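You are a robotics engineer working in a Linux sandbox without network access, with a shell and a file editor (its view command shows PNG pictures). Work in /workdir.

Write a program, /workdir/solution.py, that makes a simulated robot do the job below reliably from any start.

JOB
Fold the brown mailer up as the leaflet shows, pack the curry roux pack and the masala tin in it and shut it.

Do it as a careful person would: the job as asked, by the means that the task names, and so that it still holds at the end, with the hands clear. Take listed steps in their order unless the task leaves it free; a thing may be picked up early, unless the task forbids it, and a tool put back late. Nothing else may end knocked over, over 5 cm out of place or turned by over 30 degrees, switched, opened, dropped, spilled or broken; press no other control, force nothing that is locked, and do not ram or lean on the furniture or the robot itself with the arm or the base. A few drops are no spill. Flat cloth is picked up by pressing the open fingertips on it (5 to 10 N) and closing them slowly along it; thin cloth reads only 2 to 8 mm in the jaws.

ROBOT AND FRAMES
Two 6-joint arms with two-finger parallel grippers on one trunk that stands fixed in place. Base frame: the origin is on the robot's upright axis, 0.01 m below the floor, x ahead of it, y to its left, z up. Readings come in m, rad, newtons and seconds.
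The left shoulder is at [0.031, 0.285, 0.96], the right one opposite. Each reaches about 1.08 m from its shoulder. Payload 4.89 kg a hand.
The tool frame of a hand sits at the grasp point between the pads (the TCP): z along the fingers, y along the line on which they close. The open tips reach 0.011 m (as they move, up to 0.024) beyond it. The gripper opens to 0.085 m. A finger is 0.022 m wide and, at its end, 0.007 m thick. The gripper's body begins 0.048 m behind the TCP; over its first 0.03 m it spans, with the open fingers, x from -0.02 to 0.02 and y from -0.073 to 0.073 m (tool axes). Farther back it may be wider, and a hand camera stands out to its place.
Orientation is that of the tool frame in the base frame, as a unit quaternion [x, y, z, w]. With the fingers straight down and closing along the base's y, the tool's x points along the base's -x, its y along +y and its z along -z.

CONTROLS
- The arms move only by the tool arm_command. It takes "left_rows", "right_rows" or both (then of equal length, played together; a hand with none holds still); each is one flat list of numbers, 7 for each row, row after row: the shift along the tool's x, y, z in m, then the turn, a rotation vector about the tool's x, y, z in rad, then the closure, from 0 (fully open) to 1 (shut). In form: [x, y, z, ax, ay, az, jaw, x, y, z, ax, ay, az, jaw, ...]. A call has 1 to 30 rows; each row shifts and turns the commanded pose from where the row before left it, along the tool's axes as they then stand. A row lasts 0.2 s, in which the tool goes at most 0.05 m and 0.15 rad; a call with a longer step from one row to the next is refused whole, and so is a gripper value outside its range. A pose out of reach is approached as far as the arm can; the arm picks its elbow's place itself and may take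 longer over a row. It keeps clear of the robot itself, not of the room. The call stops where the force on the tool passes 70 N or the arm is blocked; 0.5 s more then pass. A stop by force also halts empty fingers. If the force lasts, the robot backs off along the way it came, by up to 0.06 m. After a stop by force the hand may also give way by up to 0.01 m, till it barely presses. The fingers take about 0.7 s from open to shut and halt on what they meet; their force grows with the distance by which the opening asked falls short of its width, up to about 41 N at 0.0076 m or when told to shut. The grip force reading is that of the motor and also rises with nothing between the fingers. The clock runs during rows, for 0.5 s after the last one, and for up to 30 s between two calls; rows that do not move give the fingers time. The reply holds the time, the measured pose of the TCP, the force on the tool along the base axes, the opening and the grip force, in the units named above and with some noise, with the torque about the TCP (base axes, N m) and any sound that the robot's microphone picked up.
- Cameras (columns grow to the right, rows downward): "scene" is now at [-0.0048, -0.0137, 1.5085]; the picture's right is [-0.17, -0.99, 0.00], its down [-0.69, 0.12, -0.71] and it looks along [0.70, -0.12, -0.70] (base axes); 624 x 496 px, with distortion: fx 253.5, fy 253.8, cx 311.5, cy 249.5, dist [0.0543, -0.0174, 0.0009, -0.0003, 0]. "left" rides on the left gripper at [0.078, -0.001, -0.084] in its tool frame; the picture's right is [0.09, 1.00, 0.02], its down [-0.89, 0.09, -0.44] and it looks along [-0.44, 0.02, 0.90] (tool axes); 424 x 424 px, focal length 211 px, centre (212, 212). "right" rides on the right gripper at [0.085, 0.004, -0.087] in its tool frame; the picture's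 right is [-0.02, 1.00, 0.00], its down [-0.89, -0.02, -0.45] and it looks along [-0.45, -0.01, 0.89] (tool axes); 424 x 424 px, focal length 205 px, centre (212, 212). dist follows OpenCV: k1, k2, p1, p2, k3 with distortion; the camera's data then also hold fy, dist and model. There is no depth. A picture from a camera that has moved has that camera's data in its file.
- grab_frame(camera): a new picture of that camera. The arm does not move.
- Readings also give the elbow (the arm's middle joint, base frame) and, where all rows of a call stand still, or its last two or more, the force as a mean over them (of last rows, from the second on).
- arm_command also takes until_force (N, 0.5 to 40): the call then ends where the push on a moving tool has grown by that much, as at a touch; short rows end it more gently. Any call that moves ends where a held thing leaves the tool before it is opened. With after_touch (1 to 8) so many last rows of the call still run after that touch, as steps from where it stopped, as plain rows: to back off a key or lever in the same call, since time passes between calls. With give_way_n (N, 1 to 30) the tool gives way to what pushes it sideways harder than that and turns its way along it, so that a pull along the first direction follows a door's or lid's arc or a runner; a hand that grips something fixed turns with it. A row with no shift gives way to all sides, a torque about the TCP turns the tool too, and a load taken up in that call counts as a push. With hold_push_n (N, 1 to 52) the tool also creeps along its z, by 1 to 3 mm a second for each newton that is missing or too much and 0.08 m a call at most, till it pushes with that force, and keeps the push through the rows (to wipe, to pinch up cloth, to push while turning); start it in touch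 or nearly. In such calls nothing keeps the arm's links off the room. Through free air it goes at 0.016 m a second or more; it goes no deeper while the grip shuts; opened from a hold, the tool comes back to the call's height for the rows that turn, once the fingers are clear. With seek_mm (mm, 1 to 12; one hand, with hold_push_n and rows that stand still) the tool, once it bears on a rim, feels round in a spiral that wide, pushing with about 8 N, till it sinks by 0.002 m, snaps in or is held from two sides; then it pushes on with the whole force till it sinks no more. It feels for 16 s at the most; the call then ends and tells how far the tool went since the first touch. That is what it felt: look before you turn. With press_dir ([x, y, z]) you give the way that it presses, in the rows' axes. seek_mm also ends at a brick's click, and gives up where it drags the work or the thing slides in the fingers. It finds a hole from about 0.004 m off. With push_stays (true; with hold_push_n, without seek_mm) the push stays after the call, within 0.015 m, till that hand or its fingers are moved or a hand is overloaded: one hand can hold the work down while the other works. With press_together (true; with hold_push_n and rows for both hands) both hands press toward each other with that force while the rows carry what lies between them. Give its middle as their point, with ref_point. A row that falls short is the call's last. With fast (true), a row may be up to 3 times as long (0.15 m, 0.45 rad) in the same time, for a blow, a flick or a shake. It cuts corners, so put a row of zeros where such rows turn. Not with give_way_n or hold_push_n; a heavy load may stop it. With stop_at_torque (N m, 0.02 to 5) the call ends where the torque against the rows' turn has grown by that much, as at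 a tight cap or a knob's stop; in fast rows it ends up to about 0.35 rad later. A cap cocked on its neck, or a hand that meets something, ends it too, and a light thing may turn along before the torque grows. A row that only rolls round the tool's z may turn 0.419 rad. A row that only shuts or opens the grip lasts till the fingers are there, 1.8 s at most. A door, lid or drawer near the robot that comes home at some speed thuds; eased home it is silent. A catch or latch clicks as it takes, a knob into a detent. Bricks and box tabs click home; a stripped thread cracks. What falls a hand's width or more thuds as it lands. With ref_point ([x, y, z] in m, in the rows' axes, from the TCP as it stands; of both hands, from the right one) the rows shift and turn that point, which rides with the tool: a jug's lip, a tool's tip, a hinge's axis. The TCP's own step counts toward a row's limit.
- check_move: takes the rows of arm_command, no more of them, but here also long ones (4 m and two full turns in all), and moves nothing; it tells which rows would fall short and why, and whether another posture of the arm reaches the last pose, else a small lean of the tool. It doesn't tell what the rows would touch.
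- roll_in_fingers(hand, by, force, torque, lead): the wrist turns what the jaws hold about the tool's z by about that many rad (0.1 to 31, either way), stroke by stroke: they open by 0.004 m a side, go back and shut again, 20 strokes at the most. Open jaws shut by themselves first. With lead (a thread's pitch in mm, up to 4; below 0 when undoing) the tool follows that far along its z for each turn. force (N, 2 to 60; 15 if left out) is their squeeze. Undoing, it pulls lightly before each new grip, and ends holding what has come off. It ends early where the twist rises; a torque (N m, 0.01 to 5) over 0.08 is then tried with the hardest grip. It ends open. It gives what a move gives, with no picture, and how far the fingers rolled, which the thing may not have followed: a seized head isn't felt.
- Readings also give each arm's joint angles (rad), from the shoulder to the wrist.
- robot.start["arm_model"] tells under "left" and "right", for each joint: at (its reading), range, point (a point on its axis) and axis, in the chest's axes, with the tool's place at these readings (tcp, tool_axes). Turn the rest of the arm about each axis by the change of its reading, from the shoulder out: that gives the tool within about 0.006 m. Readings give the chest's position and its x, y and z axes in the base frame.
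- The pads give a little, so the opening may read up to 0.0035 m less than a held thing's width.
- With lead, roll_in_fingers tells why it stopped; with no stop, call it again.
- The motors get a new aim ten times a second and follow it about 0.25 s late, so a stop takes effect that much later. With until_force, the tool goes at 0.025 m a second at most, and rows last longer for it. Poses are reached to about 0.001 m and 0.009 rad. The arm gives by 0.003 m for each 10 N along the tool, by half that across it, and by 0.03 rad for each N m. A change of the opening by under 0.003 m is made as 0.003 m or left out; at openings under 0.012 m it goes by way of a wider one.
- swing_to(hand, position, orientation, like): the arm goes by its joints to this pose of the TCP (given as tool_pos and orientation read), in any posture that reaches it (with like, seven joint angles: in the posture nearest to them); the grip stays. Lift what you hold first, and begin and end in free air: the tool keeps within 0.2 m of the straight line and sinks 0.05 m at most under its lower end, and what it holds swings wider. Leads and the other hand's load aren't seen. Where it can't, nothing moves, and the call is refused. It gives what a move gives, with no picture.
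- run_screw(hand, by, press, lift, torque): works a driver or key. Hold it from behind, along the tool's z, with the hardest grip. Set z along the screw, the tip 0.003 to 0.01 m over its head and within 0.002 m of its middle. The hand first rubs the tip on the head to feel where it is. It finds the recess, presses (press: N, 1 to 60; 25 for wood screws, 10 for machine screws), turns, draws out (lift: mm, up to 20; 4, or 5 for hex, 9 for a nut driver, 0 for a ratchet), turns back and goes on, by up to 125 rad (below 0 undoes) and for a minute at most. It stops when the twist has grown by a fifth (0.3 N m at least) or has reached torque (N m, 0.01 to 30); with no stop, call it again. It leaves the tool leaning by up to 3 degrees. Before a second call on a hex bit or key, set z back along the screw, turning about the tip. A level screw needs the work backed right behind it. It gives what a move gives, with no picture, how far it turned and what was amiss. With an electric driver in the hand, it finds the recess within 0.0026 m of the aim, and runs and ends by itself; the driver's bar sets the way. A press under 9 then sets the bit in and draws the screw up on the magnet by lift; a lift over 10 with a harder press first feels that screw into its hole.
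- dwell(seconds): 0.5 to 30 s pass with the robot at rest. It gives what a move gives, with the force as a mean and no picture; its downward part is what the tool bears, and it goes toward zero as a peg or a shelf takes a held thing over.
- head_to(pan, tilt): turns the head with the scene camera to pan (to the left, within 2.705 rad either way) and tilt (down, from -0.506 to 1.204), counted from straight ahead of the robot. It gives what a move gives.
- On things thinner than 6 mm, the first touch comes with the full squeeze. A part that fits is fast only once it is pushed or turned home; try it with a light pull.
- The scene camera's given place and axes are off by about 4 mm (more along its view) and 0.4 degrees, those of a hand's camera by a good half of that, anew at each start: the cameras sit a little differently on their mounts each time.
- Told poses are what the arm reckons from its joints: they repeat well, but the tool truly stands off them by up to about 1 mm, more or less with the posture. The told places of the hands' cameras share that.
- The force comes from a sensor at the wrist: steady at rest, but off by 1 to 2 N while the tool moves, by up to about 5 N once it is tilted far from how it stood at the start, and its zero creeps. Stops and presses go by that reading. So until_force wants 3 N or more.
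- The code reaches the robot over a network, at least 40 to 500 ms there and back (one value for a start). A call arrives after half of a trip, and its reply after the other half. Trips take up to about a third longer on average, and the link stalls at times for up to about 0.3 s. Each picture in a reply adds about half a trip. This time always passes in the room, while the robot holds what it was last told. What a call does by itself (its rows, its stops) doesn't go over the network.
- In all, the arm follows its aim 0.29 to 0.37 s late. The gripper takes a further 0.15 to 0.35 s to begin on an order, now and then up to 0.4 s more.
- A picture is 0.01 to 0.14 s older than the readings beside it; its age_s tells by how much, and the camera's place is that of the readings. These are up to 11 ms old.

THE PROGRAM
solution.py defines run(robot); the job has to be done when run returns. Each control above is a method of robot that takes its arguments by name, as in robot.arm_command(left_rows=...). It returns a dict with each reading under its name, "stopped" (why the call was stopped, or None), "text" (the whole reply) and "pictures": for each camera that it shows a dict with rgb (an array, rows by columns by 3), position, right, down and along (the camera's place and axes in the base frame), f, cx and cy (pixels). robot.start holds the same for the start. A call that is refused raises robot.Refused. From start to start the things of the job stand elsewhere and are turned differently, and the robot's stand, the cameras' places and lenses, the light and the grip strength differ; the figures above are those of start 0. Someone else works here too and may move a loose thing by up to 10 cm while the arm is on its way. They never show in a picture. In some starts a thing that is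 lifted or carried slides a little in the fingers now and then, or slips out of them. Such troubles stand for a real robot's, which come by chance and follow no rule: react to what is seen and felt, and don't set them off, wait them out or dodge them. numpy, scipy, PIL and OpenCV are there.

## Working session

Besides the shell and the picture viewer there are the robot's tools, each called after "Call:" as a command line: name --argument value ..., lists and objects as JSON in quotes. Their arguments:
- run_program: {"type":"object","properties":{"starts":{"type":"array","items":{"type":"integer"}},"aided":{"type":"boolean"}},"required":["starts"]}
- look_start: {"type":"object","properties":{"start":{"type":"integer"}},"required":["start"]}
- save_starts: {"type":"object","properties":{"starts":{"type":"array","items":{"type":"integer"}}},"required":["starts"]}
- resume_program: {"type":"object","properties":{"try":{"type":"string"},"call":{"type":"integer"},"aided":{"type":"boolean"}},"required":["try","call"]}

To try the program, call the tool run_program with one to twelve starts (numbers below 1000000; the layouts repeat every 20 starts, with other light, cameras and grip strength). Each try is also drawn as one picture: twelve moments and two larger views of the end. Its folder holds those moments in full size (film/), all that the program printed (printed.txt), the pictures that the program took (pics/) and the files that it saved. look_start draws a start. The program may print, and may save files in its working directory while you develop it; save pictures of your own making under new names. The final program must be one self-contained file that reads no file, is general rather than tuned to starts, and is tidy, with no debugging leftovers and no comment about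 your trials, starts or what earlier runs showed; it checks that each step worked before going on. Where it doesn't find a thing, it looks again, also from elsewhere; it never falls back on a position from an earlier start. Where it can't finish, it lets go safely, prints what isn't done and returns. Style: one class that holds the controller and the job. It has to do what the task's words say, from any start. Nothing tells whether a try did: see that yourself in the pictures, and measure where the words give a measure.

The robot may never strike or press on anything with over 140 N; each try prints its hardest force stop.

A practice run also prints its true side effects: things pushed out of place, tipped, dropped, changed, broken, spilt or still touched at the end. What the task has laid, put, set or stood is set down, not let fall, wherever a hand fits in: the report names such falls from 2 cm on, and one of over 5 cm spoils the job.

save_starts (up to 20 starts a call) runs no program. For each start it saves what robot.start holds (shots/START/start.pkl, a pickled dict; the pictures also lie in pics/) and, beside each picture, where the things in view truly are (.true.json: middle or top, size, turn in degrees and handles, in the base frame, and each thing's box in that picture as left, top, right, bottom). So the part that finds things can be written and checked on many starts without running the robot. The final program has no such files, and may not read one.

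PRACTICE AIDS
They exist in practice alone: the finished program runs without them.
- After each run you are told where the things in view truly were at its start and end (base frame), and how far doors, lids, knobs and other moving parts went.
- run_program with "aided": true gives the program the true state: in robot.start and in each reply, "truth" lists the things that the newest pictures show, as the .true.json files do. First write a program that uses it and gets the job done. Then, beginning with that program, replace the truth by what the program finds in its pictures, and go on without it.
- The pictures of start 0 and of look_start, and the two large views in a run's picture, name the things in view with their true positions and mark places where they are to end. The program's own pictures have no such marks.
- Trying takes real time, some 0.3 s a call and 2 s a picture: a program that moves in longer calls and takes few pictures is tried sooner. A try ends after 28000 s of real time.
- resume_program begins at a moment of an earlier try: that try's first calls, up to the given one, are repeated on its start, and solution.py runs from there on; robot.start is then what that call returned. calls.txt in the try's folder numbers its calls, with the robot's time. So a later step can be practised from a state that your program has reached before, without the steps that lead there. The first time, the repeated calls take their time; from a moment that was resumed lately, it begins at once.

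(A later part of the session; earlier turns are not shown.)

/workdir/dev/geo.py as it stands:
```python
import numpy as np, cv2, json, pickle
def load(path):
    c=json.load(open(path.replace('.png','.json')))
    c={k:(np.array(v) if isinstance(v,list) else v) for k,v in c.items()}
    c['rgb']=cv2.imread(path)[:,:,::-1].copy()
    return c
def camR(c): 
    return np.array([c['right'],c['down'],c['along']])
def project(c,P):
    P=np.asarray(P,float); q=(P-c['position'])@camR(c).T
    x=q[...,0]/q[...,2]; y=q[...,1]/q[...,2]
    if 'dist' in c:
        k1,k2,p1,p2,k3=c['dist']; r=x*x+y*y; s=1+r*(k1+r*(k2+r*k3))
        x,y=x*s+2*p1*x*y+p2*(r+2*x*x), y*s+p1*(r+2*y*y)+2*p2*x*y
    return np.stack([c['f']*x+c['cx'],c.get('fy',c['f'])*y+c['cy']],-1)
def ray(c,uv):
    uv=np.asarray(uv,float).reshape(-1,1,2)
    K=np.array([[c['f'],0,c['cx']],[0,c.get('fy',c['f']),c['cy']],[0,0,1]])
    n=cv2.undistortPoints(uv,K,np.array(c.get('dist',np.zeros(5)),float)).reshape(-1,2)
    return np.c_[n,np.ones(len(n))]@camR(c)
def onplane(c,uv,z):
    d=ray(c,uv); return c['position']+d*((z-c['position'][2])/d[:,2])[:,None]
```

Call:
run_program --starts '[0]' --aided true

```text
start 0: the program ran to its end; ended at 48 s after 36 calls; force stops 0; side effects: none; picture: runs/002_start0/film.png
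truly, at the start (base frame, m): brown mailer middle [0.708, 0.024, 0.751], turned -97.0 degrees; curry roux pack middle [0.942, 0.215, 0.759], turned -31.0 degrees; brown mailer inside top [0.712, 0.024, 0.753], turned -97.0 degrees; masala tin middle [0.789, -0.364, 0.759], turned -104.0 degrees; brown mailer left front ear middle [0.64, 0.146, 0.751], turned to -0.0 degrees (shut 90.0, open 0.0); brown mailer front wall middle [0.625, 0.034, 0.751], turned to 0.0 degrees (shut 90.0, open 0.0); brown mailer right front ear middle [0.613, -0.078, 0.751], turned to -0.0 degrees (shut 90.0, open 0.0); brown mailer left outer wall middle [0.722, 0.148, 0.751], turned to -0.0 degrees (shut 90.0, open 0.0); brown mailer left wall top middle [0.727, 0.183, 0.751], turned to -0.0 degrees (shut 90.0, open 0.0); brown mailer right inner wall middle [0.685, -0.168, 0.751], turned to -0.0 degrees (shut 90.0, open 0.0); brown mailer left inner wall middle [0.731, 0.217, 0.751], turned to -0.0 degrees (shut 90.0, open 0.0); brown mailer right wall top middle [0.689, -0.134, 0.751], turned to -0.0 degrees (shut 90.0, open 0.0); brown mailer right outer wall middle [0.693, -0.1, 0.751], turned to -0.0 degrees (shut 90.0, open 0.0); brown mailer left back ear middle [0.802, 0.126, 0.751], turned to 0.0 degrees (shut 90.0, open 0.0); brown mailer right back ear middle [0.775, -0.097, 0.751], turned to 0.0 degrees (shut 90.0, open 0.0); brown mailer back wall middle [0.79, 0.014, 0.751], turned to -0.0 degrees (shut 90.0, open 0.0)
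truly, at the end (base frame, m): brown mailer middle [0.708, 0.024, 0.751], turned -97.0 degrees; curry roux pack middle [0.942, 0.215, 0.759], turned -31.0 degrees; brown mailer inside top [0.712, 0.024, 0.753], turned -97.0 degrees; masala tin middle [0.789, -0.364, 0.759], turned -104.0 degrees; brown mailer left inner wall middle [0.731, 0.217, 0.751], turned to -0.0 degrees (shut 90.0, open 0.0); brown mailer right inner wall middle [0.685, -0.168, 0.751], turned to -0.0 degrees (shut 90.0, open 0.0); brown mailer left wall top middle [0.727, 0.183, 0.751], turned to -0.0 degrees (shut 90.0, open 0.0); brown mailer left front ear middle [0.64, 0.146, 0.751], turned to -0.0 degrees (shut 90.0, open 0.0); brown mailer left outer wall middle [0.722, 0.148, 0.751], turned to -0.0 degrees (shut 90.0, open 0.0); brown mailer right wall top middle [0.689, -0.134, 0.751], turned to -0.0 degrees (shut 90.0, open 0.0); brown mailer right outer wall middle [0.693, -0.1, 0.751], turned to -0.0 degrees (shut 90.0, open 0.0); brown mailer right front ear middle [0.613, -0.078, 0.751], turned to -0.0 degrees (shut 90.0, open 0.0)
truly, parts that move: brown mailer left front ear turns from 90 (shut) to 0 (open) degrees: -0 at the start, -0 to -0 on the way, -0 at the end; brown mailer front wall turns from 90 (shut) to 0 (open) degrees: 0 at the start, 0 to 0 on the way, 0 at the end; brown mailer right front ear turns from 90 (shut) to 0 (open) degrees: -0 at the start, -0 to -0 on the way, -0 at the end; brown mailer left outer wall turns from 90 (shut) to 0 (open) degrees: -0 at the start, -0 to -0 on the way, -0 at the end; brown mailer left wall top turns from 90 (shut) to 0 (open) degrees: -0 at the start, -0 to -0 on the way, -0 at the end; brown mailer right inner wall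 turns from 90 (shut) to 0 (open) degrees: -0 at the start, -0 to -0 on the way, -0 at the end; brown mailer left inner wall turns from 90 (shut) to 0 (open) degrees: -0 at the start, -0 to -0 on the way, -0 at the end; brown mailer right wall top turns from 90 (shut) to 0 (open) degrees: -0 at the start, -0 to -0 on the way, -0 at the end
 'turns', 'axis': [0.99, -0.12, 0.0], 'pivot': [0.726, 0.179, 0.751], 'now': -0.0, 'shut_open': [90.0, 0.0]}
{'name': 'brown mailer front wall', 'centre': [0.625, 0.034, 0.751], 'moves': 'turns', 'axis': [0.12, 0.99, 0.0], 'pivot': [0.656, 0.03, 0.751], 'now': 0.0, 'shut_open': [90.0, 0.0]}
{'name': 'brown mailer', 'centre': [0.708, 0.024, 0.751], 'size': [0.186, 0.103, 0.003], 'yaw': -97.0, 'tilt': 0, 'foot_top_z': [0.75, 0.753]}
{'name': 'curry roux pack', 'centre': [0.942, 0.215, 0.759], 'size': [0.121, 0.057, 0.017], 'yaw': -31.0, 'tilt': 0, 'foot_top_z': [0.75, 0.767]}
{'name': 'brown mailer inside', 'top': [0.712, 0.024, 0.753], 'size': [0.142, 0.076], 'yaw': -97.0}
{'name': 'masala tin', 'centre': [0.789, -0.364, 0.759], 'size': [0.058, 0.058, 0.018], 'yaw': -104.0, 'tilt': 0, 'foot_top_z': [0.75, 0.768]}
{'name': 'brown mailer left inner wall', 'centre': [0.731, 0.217, 0.751], 'handles': [[0.733, 0.24, 0.751]], 'moves': 'turns', 'axis': [0.99, -0.12, 0.0], 'pivot': [0.727, 0.186, 0.751], 'now': -0.0, 'shut_open': [90.0, 0.0]}
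{'name': 'brown mailer right inner wall', 'centre': [0.685, -0.168, 0.751], 'handles': [[0.682, -0.191, 0.751]], 'moves': 'turns', 'axis': [-0.99, 0.12, 0.0], 'pivot': [0.688, -0.138, 0.751], 'now': -0.0, 'shut_open': [90.0, 0.0]}
{'name': 'brown mailer left wall top', 'centre': [0.727, 0.183, 0.751], 'moves': 'turns', 'axis': [0.99, -0.12, 0.0], 'pivot': [0.726, 0.179, 0.751], 'now': -0.0, 'shut_open': [90.0, 0.0]}
{'name': 'brown mailer left front ear', 'centre': [0.64, 0.146, 0.751], 'handles': [[0.646, 0.162, 0.751]], 'moves': 'turns', 'axis': [0.99, -0.12, 0.0], 'pivot': [0.635, 0.124, 0.751], 'now': -0.0, 'shut_open': [90.0, 0.0]}
{'name': 'brown mailer left outer wall', 'centre': [0.722, 0.148, 0.751], 'moves': 'turns', 'axis': [0.99, -0.12, 0.0], 'pivot': [0.719, 0.117, 0.751], 'now': -0.0, 'shut_open': [90.0, 0.0]}
{'name': 'brown mailer right wall top', 'centre': [0.689, -0.134, 0.751], 'moves': 'turns', 'axis': [-0.99, 0.12, 0.0], 'pivot': [0.689, -0.131, 0.751], 'now': -0.0, 'shut_open': [90.0, 0.0]}
{'name': 'brown mailer right outer wall', 'centre': [0.693, -0.1, 0.751], 'moves': 'turns', 'axis': [-0.99, 0.12, 0.0], 'pivot': [0.696, -0.068, 0.751], 'now': -0.0, 'shut_open': [90.0, 0.0]}
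{'name': 'brown mailer right front ear', 'centre': [0.613, -0.078, 0.751], 'handles': [[0.615, -0.095, 0.751]], 'moves': 'turns', 'axis': [-0.99, 0.12, 0.0], 'pivot': [0.614, -0.055, 0.751], 'now': -0.0, 'shut_open': [90.0, 0.0]}
```

```bash
cd /workdir; ls runs/002_start0 runs/002_start0/*/; head -c 3500 runs/002_start0/printed.txt; cat runs/002_start0/calls.txt | head -12 | cut -c1-200
```

```text
runs/002_start0:
calls.txt
film
film.png
pics
printed.txt
solution.py

runs/002_start0/film/:
00_0s.png
01_6s.png
02_11s.png
03_11s.png
04_17s.png
05_23s.png
06_29s.png
07_36s.png
08_43s.png
09_43s.png
10_47s.png
11_48s.png

runs/002_start0/pics/:
000_left.json
000_left.png
000_right.json
000_right.png
000_scene.json
000_scene.png
004_right.json
004_right.png
006_right.json
006_right.png
010_right.json
010_right.png
012_right.json
012_right.png
014_right.json
014_right.png
018_right.json
018_right.png
020_right.json
020_right.png
023_right.json
023_right.png
026_right.json
026_right.png
029_right.json
029_right.png
031_right.json
031_right.png
033_right.json
033_right.png
036_right.json
036_right.png
038_right.json
038_right.png
041_right.json
041_right.png
043_scene.json
043_scene.png
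['Refused', '__class__', '__copy__', '__deepcopy__', '__delattr__', '__dict__', '__dir__', '__doc__', '__eq__', '__firstlineno__', '__format__', '__ge__', '__getattr__', '__getattribute__', '__getstate__', '__gt__', '__hash__', '__init__', '__init_subclass__', '__le__', '__lt__', '__module__', '__ne__', '__new__', '__reduce__', '__reduce_ex__', '__repr__', '__setattr__', '__sizeof__', '__static_attributes__', '__str__', '__subclasshook__', '__weakref__', '_answer', '_n', 'start']
t: 2.2
left_tool_pos: [0.6, 0.4001, 1.0503]
left_orientation: [0.0, 1.0, -0.001, 0.0]
left_contact_force: [-0.6, -0.6, 0.2]
left_wrist_torque: [0.07, -0.12, -0.03]
left_opening: 0.0852
left_finger_force: 0.0
left_joint angles: [-0.215, 0.098, 0.0, 1.705, 1.803, 1.569, -0.215]
left_elbow: [0.1021, 0.4221, 1.383]
right_tool_pos: [0.5303, -0.1823, 1.0139]
right_orientation: [0.001, 1.0, 0.0, 0.0]
right_contact_force: [-0.1, -0.1, -0.1]
right_wrist_torque: [0.01, -0.02, 0.01]
right_opening: 0.0852
right_finger_force: 0.1
right_joint angles: [0.211, 0.091, 0.0, 1.81, 1.902, 1.571, 0.211]
right_elbow: [0.096, -0.4052, 1.3831]
left joints allow a turn about the tool's z of: [2.793, -3.142]
chest position: [0.0001, 0.0002, 0.96]
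chest axes: [[1.0, 0.0001, 0.0], [-0.0001, 1.0, 0.0], [0.0, 0.0, 1.0]]
head pan, tilt: [-0.168, 0.78] dict_keys([]) 1.6884918212890625
t: 5.5
left_tool_pos: [0.5997, 0.4001, 1.0496]
left_orientation: [0.0, 1.0, 0.0, 0.0]
left_contact_force: [-1.3, 0.1, -0.3]
left_wrist_torque: [-0.02, -0.21, -0.02]
left_opening: 0.0852
left_finger_force: 0.0
left_joint angles: [-0.215, 0.098, 0.0, 1.707, 1.806, 1.571, -0.215]
left_elbow: [0.1021, 0.4221, 1.383]
right_tool_pos: [0.9809, -0.0291, 0.9812]
right_orientation: [0.074, 0.912, -0.033, 0.402]
right_contact_force: [0.3, -0.3, 0.1]
right_wrist_torque: [0.12, 0.02, 0.07]
right_opening: 0.0852
right_finger_force: 0.0
right_joint angles: [0.356, 1.134, 0.0, 0.6, 2.494, 1.946, 0.368]
right_elbow: [0.4188, -0.2791, 1.14]
right joints allow a turn about the tool's z of: [2.618, -3.316]
chest position: [0.0001, 0.0003, 0.96]
chest axes: [[1.0, 0.0001, 0.0], [-0.0001, 1.0, -0.0001], [0.0, 0.0001, 1.0]]
head pan, tilt: [-0.168, 0.78] dict_keys([]) 4.287905693054199
dict_keys(['stopped', 'text', 'taken', 'truth', 'pictures']) taken 5.601016283035278
t: 10.9
left_tool_pos: [0.5997, 0.4001, 1.0496]
left_orientation: [0.0, 1.0, 0.0, 0.0]
left_contact_force: [-0.6, -0.6, -0.7]
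left_wrist_torque: [0.07, -0.09, -0.01]
left_opening: 0.0852
left_finger_force: 0.0
left_joint angles: [-0.215, 0.098, 0.0, 1.707, 1.806, 1.571, -0.215]
left_elbow: [0.1021, 0.4221, 1.383]
right_tool_pos: [0.9802, -0.0299, 0.8795]
right_orientation: [0.074, 0.911, -0.032, 0.405]
right_contact_force: [0.8, -0.6, 0.7]
right_wrist_torque: [0.16, 0.15, 0.08]
right_opening: 0.0852
right_finger_force: 0.0
right_joint angles: [0.356, 1.229, 0.0, 0.679, 2.674, 1.944, 0.365]
right_elbow: [0.4332, -0.274, 1.1021]
right joints allow a turn about the tool's z of: [2.618, -3.316]
chest position: [-0.0, 0.0002, 0.96]
chest axes: [[1.0, 0.0, 0.0001], [0.0, 1.0, 0.0], [-0.0001, 0.0, 1.0]]
head pan, tilt: [-0.168, 0.78] dict_keys([]) 10.134438276290894
dict_keys(['stopped', 'text', 'taken', 'truth', 'pictures']) taken 11.094424724578857
t: 13.2
left_tool_pos: [0.5999, 0.3998, 1.0495]
left_orientation: [0.0, 1.0, 0.0, 0.0]
left_contact_force: [-0.6, -0.5, -0.6]
left_wrist_torque: [0.05, -0.1, -0.01]
left_opening: 0.0852
left_finger_force: 0.1
left_joint angles: [-1 2.2 s arm_command
2 5.5 s arm_command
3 5.9 s grab_frame
4 7.5 s arm_command
5 7.8 s grab_frame
6 9.3 s arm_command
7 10.9 s arm_command
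8 11.2 s grab_frame
9 13.2 s arm_command
10 13.5 s grab_frame
11 15.2 s arm_command
12 15.5 s grab_frame
```

View /workdir/runs/002_start0/film.png

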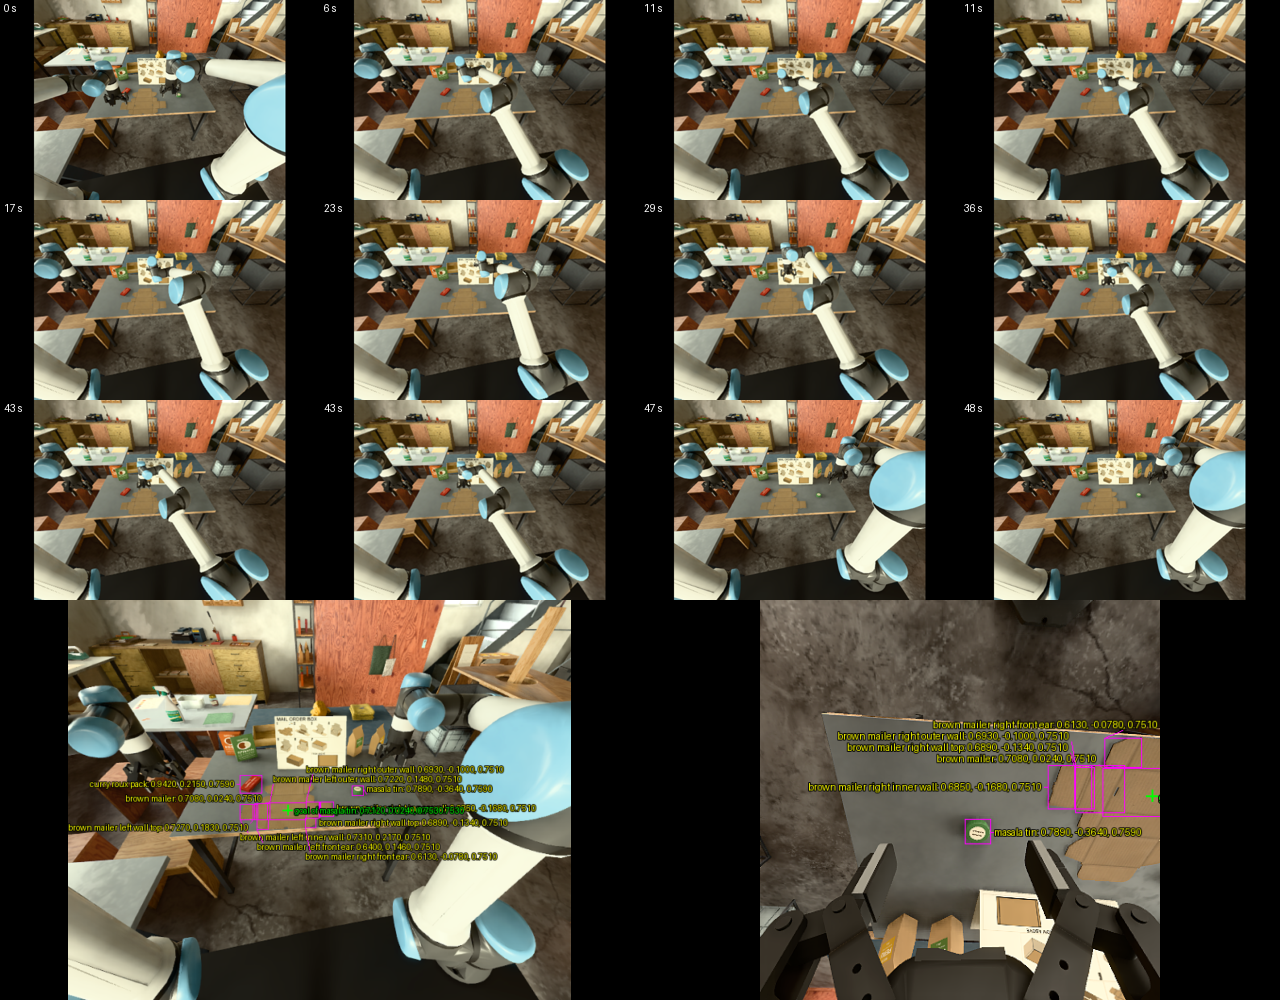

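```bash
cd /workdir; cat > dev/mont.py <<'EOF'
import sys,glob
from PIL import Image, ImageDraw
def mont(files,out,cols=3,size=None,rot=False):
    ims=[Image.open(f).convert('RGB') for f in files]
    if rot: ims=[i.rotate(180) for i in ims]
    if size: ims=[i.resize((size,int(size*i.height/i.width)),Image.LANCZOS) for i in ims]
    w=max(i.width for i in ims);h=max(i.height for i in ims)
    W=Image.new('RGB',(cols*w,((len(ims)-1)//cols+1)*h))
    for k,(i,f) in enumerate(zip(ims,files)):
        ImageDraw.Draw(i).text((3,3),f.split('/')[-1],fill=(255,255,0)); W.paste(i,((k%cols)*w,(k//cols)*h))
    W.save(out)
if __name__=='__main__':
    mont(sys.argv[4:],'pics/a.png',int(sys.argv[1]),int(sys.argv[2]) or None,int(sys.argv[3]))
EOF
P=runs/002_start0/pics; python3 dev/mont.py 3 600 1 $P/004_right.png $P/006_right.png $P/010_right.png $P/014_right.png $P/018_right.png $P/023_right.png
```

```text
(no output)
```

View /workdir/pics/a.png

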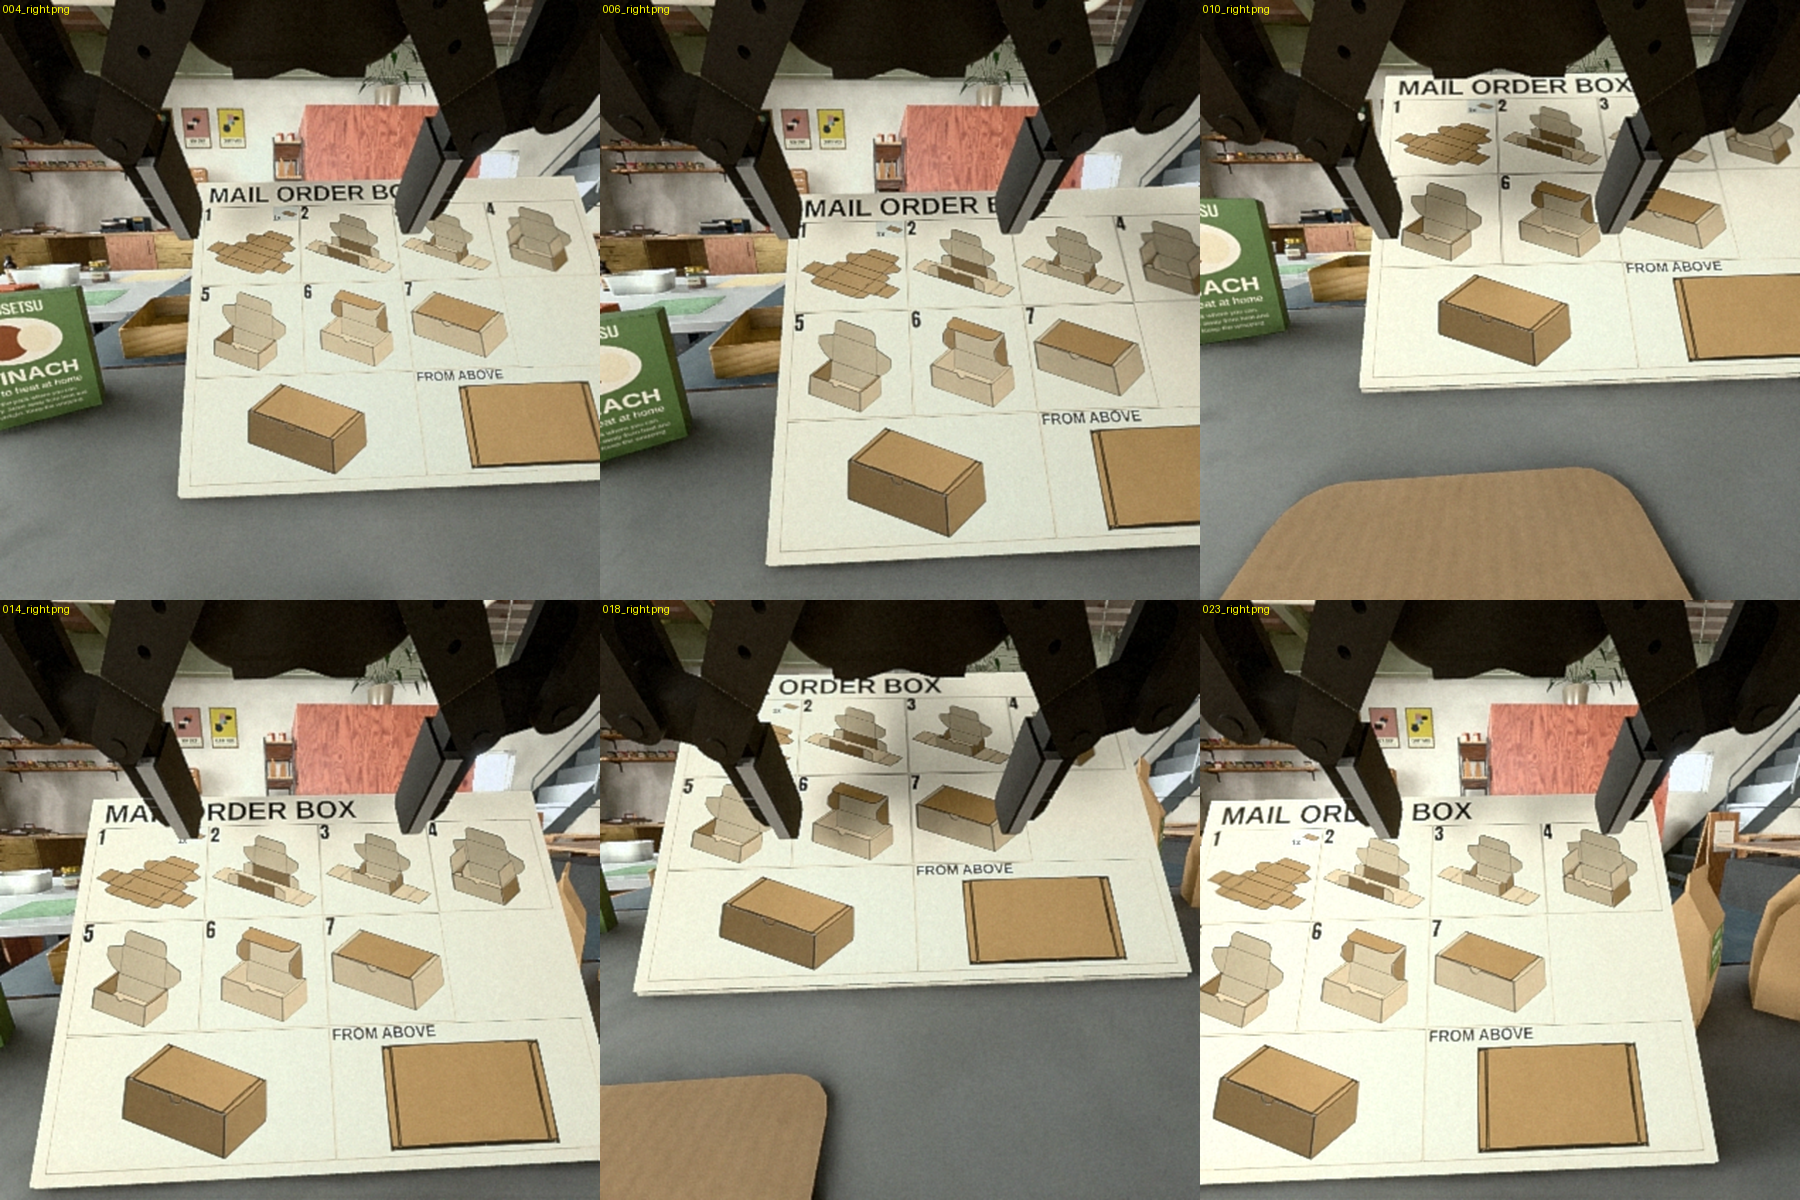

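```bash
cd /workdir; P=runs/002_start0/pics; python3 -c "
from PIL import Image
a=Image.open('$P/014_right.png').rotate(180).crop((40,150,390,310)).resize((1750,800),Image.LANCZOS); a.save('pics/b.png')
"
python3 dev/mont.py 3 600 1 $P/029_right.png $P/031_right.png $P/033_right.png $P/036_right.png $P/038_right.png $P/041_right.png;  grep -o "'name': '[a-z ]*'" runs/002_start0/printed.txt | sort | uniq -c
```

```text
      1 'name': 'brown mailer back wall'
      1 'name': 'brown mailer front wall'
      2 'name': 'brown mailer inside'
      1 'name': 'brown mailer left back ear'
      1 'name': 'brown mailer left front ear'
      1 'name': 'brown mailer left inner wall'
      1 'name': 'brown mailer left lid wing'
      2 'name': 'brown mailer left outer wall'
      2 'name': 'brown mailer left wall top'
      1 'name': 'brown mailer lid'
      1 'name': 'brown mailer right back ear'
      1 'name': 'brown mailer right front ear'
      1 'name': 'brown mailer right inner wall'
      1 'name': 'brown mailer right lid wing'
      2 'name': 'brown mailer right outer wall'
      2 'name': 'brown mailer right wall top'
      1 'name': 'brown mailer tuck flap'
      2 'name': 'brown mailer'
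      2 'name': 'curry roux pack'
      2 'name': 'masala tin'
```

View /workdir/pics/a.png

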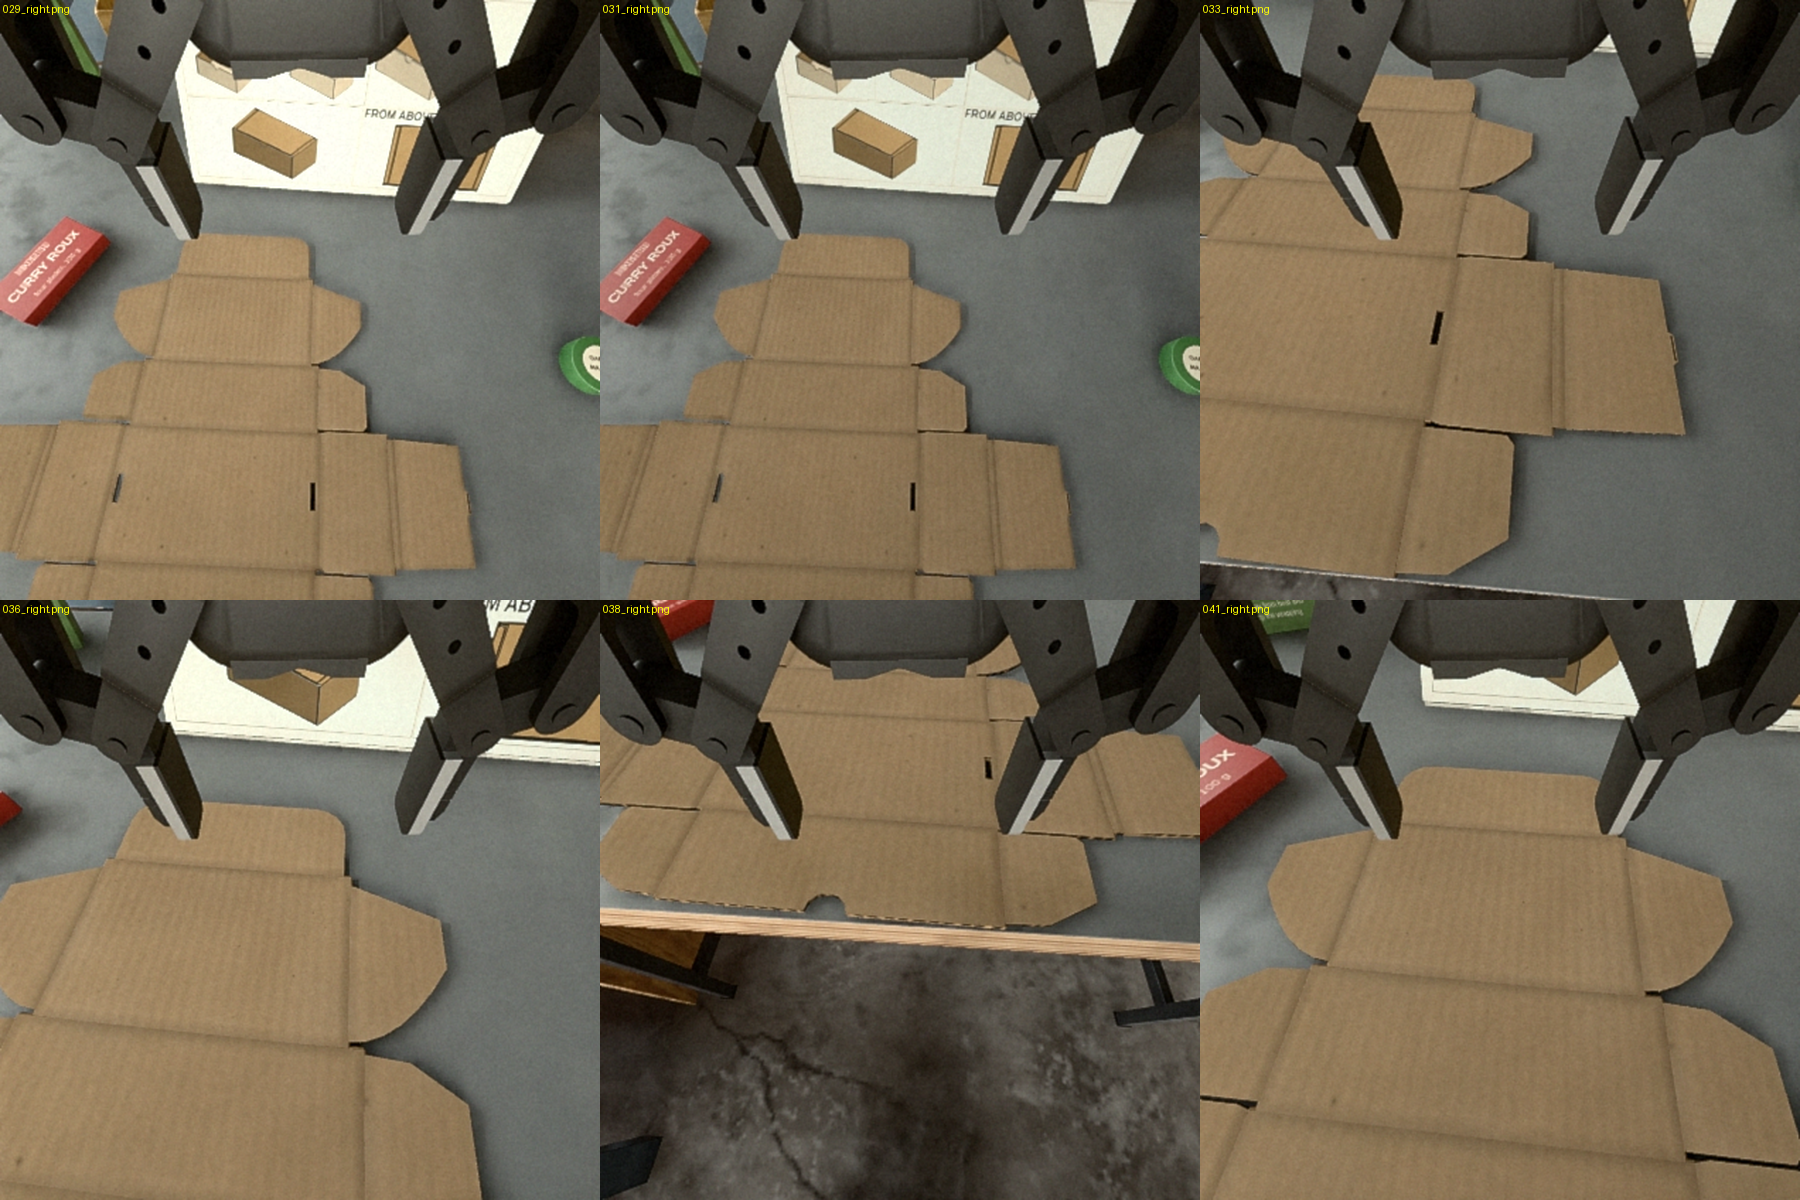

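View /workdir/pics/b.png

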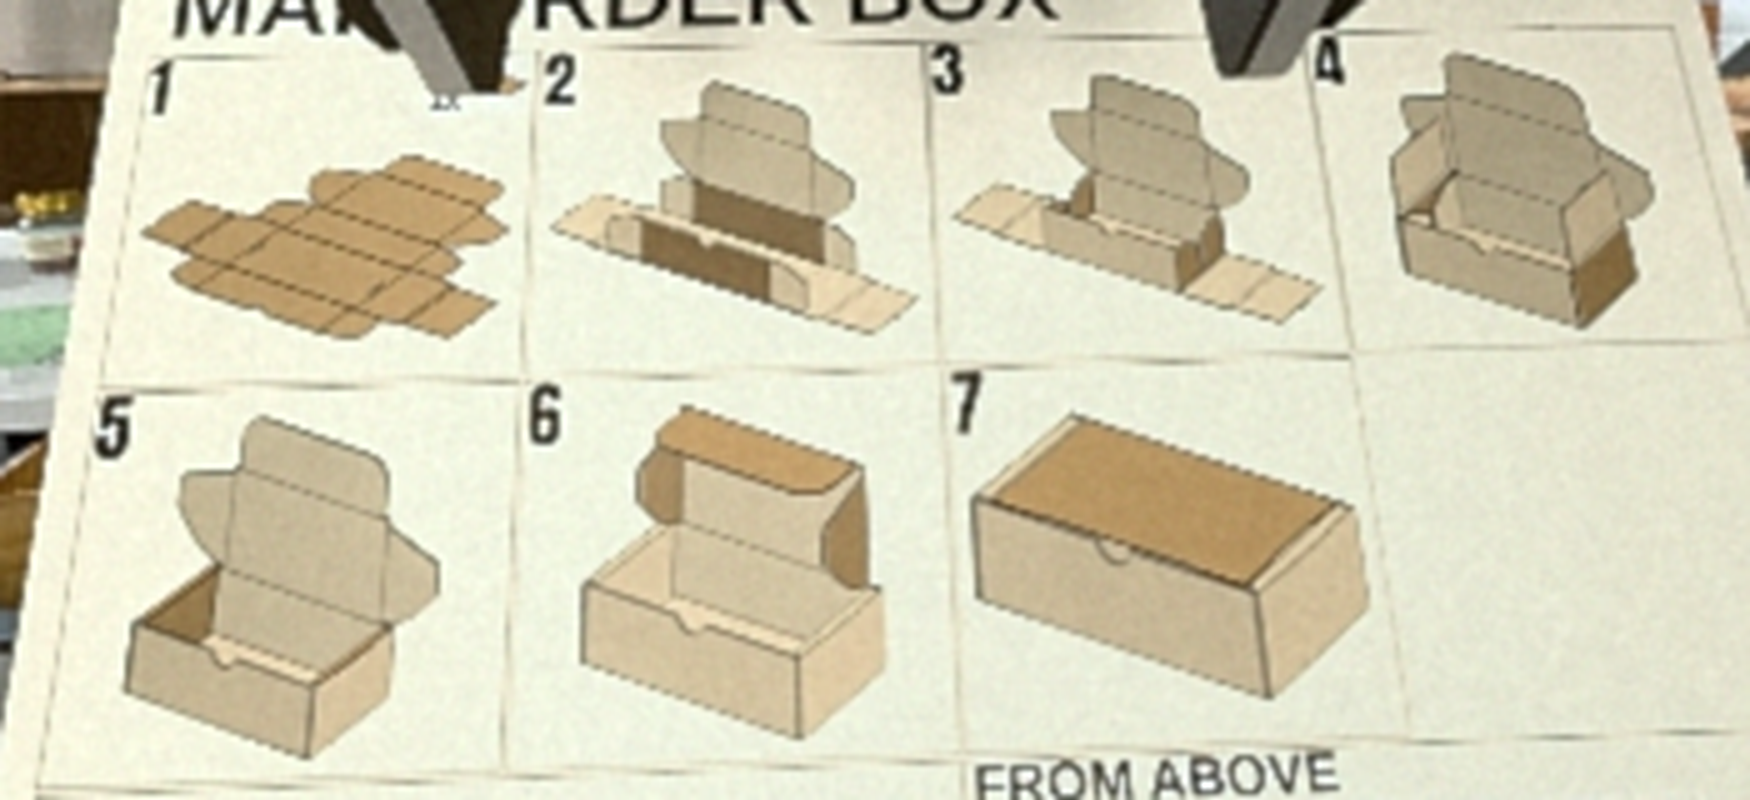

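```bash
cd /workdir; grep -E "lid|tuck" runs/002_start0/printed.txt; cat > dev/g1.py <<'EOF'
import sys; sys.path.insert(0,'dev')
from geo import *
import glob,collections
np.set_printoptions(precision=1,suppress=True)
acc=collections.defaultdict(list)
for i in range(20):
    T={}
    for f in glob.glob(f'shots/{i}/pics/*.true.json'):
        for t in json.load(open(f))['things']: T[t['name']]=t
    m=T['brown mailer']; a=np.radians(m['yaw']); c=np.array(m['centre'])
    if 'brown mailer left inner wall' in T and 'brown mailer right inner wall' in T:
        l=np.array(T['brown mailer left inner wall']['handles'][0]); r=np.array(T['brown mailer right inner wall']['handles'][0]); a=np.arctan2(*(r-l)[1::-1])
    if i==0: print(np.degrees(a),(l+r)/2)
    R=np.array([[np.cos(a),-np.sin(a),0],[np.sin(a),np.cos(a),0],[0,0,1]])
    for n,t in T.items():
        if 'mailer' not in n: continue
        for k in('centre','pivot','handles','top'):
            if k in t: acc[n[13:],k].append((np.array(t[k]).reshape(-1)[:3]-c)@R*1000)
for k in sorted(acc): print(k,len(acc[k]),np.mean(acc[k],0),np.std(acc[k],0))
a=np.radians(-96.8); c0=np.array([0.7078,0.0244,0.753])
R=np.array([[np.cos(a),-np.sin(a),0],[np.sin(a),np.cos(a),0],[0,0,1]])
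s=3.0
U,V=np.meshgrid(np.arange(-30*s,250*s)/s,np.arange(300*s,-130*s,-1)/s)
P=c0+np.stack([U,V,0*U],-1)/1000@R.T
out=None
for n,lo in (('033',-200),('041',112)):
    c=load(f'runs/002_start0/pics/{n}_right.png'); uv=project(c,P).astype(np.float32)
    im=cv2.remap(c['rgb'],uv[...,0],uv[...,1],cv2.INTER_CUBIC)
    if out is None: out=im
    else: out[V>lo]=im[V>lo]
for u in range(-20,250,20):
    x=int((u+30)*s); cv2.putText(out,str(u),(x-10,12),0,0.4,(255,255,0))
    for v in range(-120,300,20):
        y=int((300-v)*s); cv2.drawMarker(out,(x,y),(0,255,255),0,7); 
        if u==-20: cv2.putText(out,str(v),(0,y-4),0,0.4,(255,255,0))
cv2.imwrite('pics/a.png',out[:,:,::-1])
EOF
python3 dev/g1.py
```

```text
{'name': 'brown mailer lid', 'centre': [0.871, 0.005, 0.751], 'moves': 'turns', 'axis': [-0.12, -0.99, 0.0], 'pivot': [0.821, 0.011, 0.751], 'now': -0.0, 'shut_open': [90.0, 0.0]}
{'name': 'brown mailer tuck flap', 'centre': [0.948, -0.005, 0.751], 'handles': [[0.968, -0.007, 0.751]], 'moves': 'turns', 'axis': [-0.12, -0.99, 0.0], 'pivot': [0.92, -0.001, 0.751], 'now': -0.0, 'shut_open': [90.0, 0.0]}
{'name': 'brown mailer right lid wing', 'centre': [0.858, -0.1, 0.751], 'handles': [[0.865, -0.124, 0.751]], 'moves': 'turns', 'axis': [-0.99, 0.12, 0.0], 'pivot': [0.859, -0.076, 0.751], 'now': 0.0, 'shut_open': [90.0, 0.0]}
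{'name': 'brown mailer left lid wing', 'centre': [0.883, 0.109, 0.751], 'handles': [[0.896, 0.131, 0.751]], 'moves': 'turns', 'axis': [0.99, -0.12, 0.0], 'pivot': [0.879, 0.086, 0.751], 'now': 0.0, 'shut_open': [90.0, 0.0]}
-96.7483990441695 [0.7 0.  0.8]
('', 'centre') 20 [0. 0. 0.] [0. 0. 0.]
('back wall', 'centre') 13 [-0.1 83.2  0. ] [0.5 0.5 0. ]
('back wall', 'pivot') 13 [-0.  51.6  0. ] [0.3 0.3 0. ]
('front wall', 'centre') 14 [ -0.1 -82.8   0. ] [0.5 0.4 0. ]
('front wall', 'pivot') 14 [ -0.  -51.6   0. ] [0.3 0.4 0. ]
('inside', 'top') 20 [0.  4.1 1.5] [0.4 0.2 0.5]
('left back ear', 'centre') 14 [-112.6   81.5    0. ] [0.5 0.6 0. ]
('left back ear', 'handles') 14 [-129.5   77.7    0. ] [0.4 0.6 0. ]
('left back ear', 'pivot') 14 [-90.   83.8   0. ] [0.5 0.5 0. ]
('left front ear', 'centre') 13 [-112.7  -81.6    0. ] [0.4 0.5 0. ]
('left front ear', 'handles') 13 [-129.6  -77.7    0. ] [0.4 0.5 0. ]
('left front ear', 'pivot') 13 [-90.  -83.9   0. ] [0.5 0.5 0. ]
('left inner wall', 'centre') 12 [-194.   -0.    0.] [0.3 1.1 0. ]
('left inner wall', 'handles') 12 [-217.4    0.1    0. ] [0.3 1.  0. ]
('left inner wall', 'pivot') 12 [-163.2    0.     0. ] [0.2 0.8 0. ]
('left lid wing', 'centre') 9 [-105.   164.2    0. ] [0.8 0.5 0. ]
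('left lid wing', 'handles') 9 [-127.9  174.1    0. ] [0.8 0.7 0. ]
('left lid wing', 'pivot') 9 [-82.1 162.7   0. ] [0.8 0.6 0. ]
('left outer wall', 'centre') 13 [-125.1    0.     0. ] [0.3 0.8 0. ]
('left outer wall', 'pivot') 13 [-93.5  -0.    0. ] [0.4 0.6 0. ]
('left wall top', 'centre') 12 [-159.9   -0.1    0. ] [0.3 0.8 0. ]
('left wall top', 'pivot') 12 [-156.4   -0.2    0. ] [0.5 0.6 0. ]
('lid', 'centre') 10 [ -0.  164.5   0. ] [0.8 0.5 0. ]
('lid', 'pivot') 10 [ -0.1 114.6   0. ] [0.6 0.4 0. ]
('right back ear', 'centre') 15 [112.5  81.6   0. ] [0.4 0.6 0. ]
('right back ear', 'handles') 15 [129.1  77.8   0. ] [0.5 0.8 0. ]
('right back ear', 'pivot') 15 [89.8 83.7  0. ] [0.4 0.5 0. ]
('right front ear', 'centre') 12 [112.6 -81.5   0. ] [0.4 0.8 0. ]
('right front ear', 'handles') 12 [129.3 -77.7   0. ] [0.4 0.8 0. ]
('right front ear', 'pivot') 12 [ 89.7 -83.6   0. ] [0.5 0.4 0. ]
('right inner wall', 'centre') 13 [193.7   0.3   0. ] [0.3 0.9 0. ]
('right inner wall', 'handles') 13 [217.1   0.1   0. ] [0.4 0.9 0. ]
('right inner wall', 'pivot') 13 [162.9  -0.    0. ] [0.4 0.7 0. ]
('right lid wing', 'centre') 13 [104.9 164.5   0. ] [1.  0.8 0. ]
('right lid wing', 'handles') 13 [127.8 174.2   0. ] [0.9 0.9 0. ]
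('right lid wing', 'pivot') 13 [ 81.7 162.9   0. ] [0.9 0.5 0. ]
('right outer wall', 'centre') 13 [124.8   0.2   0. ] [0.3 0.6 0. ]
('right outer wall', 'pivot') 13 [93.1 -0.2  0. ] [0.2 0.6 0. ]
('right wall top', 'centre') 13 [159.7   0.1   0. ] [0.3 0.7 0. ]
('right wall top', 'pivot') 13 [156.1   0.1   0. ] [0.4 0.8 0. ]
('tuck flap', 'centre') 9 [  0.1 242.2   0. ] [1.4 0.4 0. ]
('tuck flap', 'handles') 9 [ -0.1 262.2   0. ] [1.4 0.3 0. ]
('tuck flap', 'pivot') 9 [ -0.1 214.2   0. ] [1.1 0.3 0. ]
```

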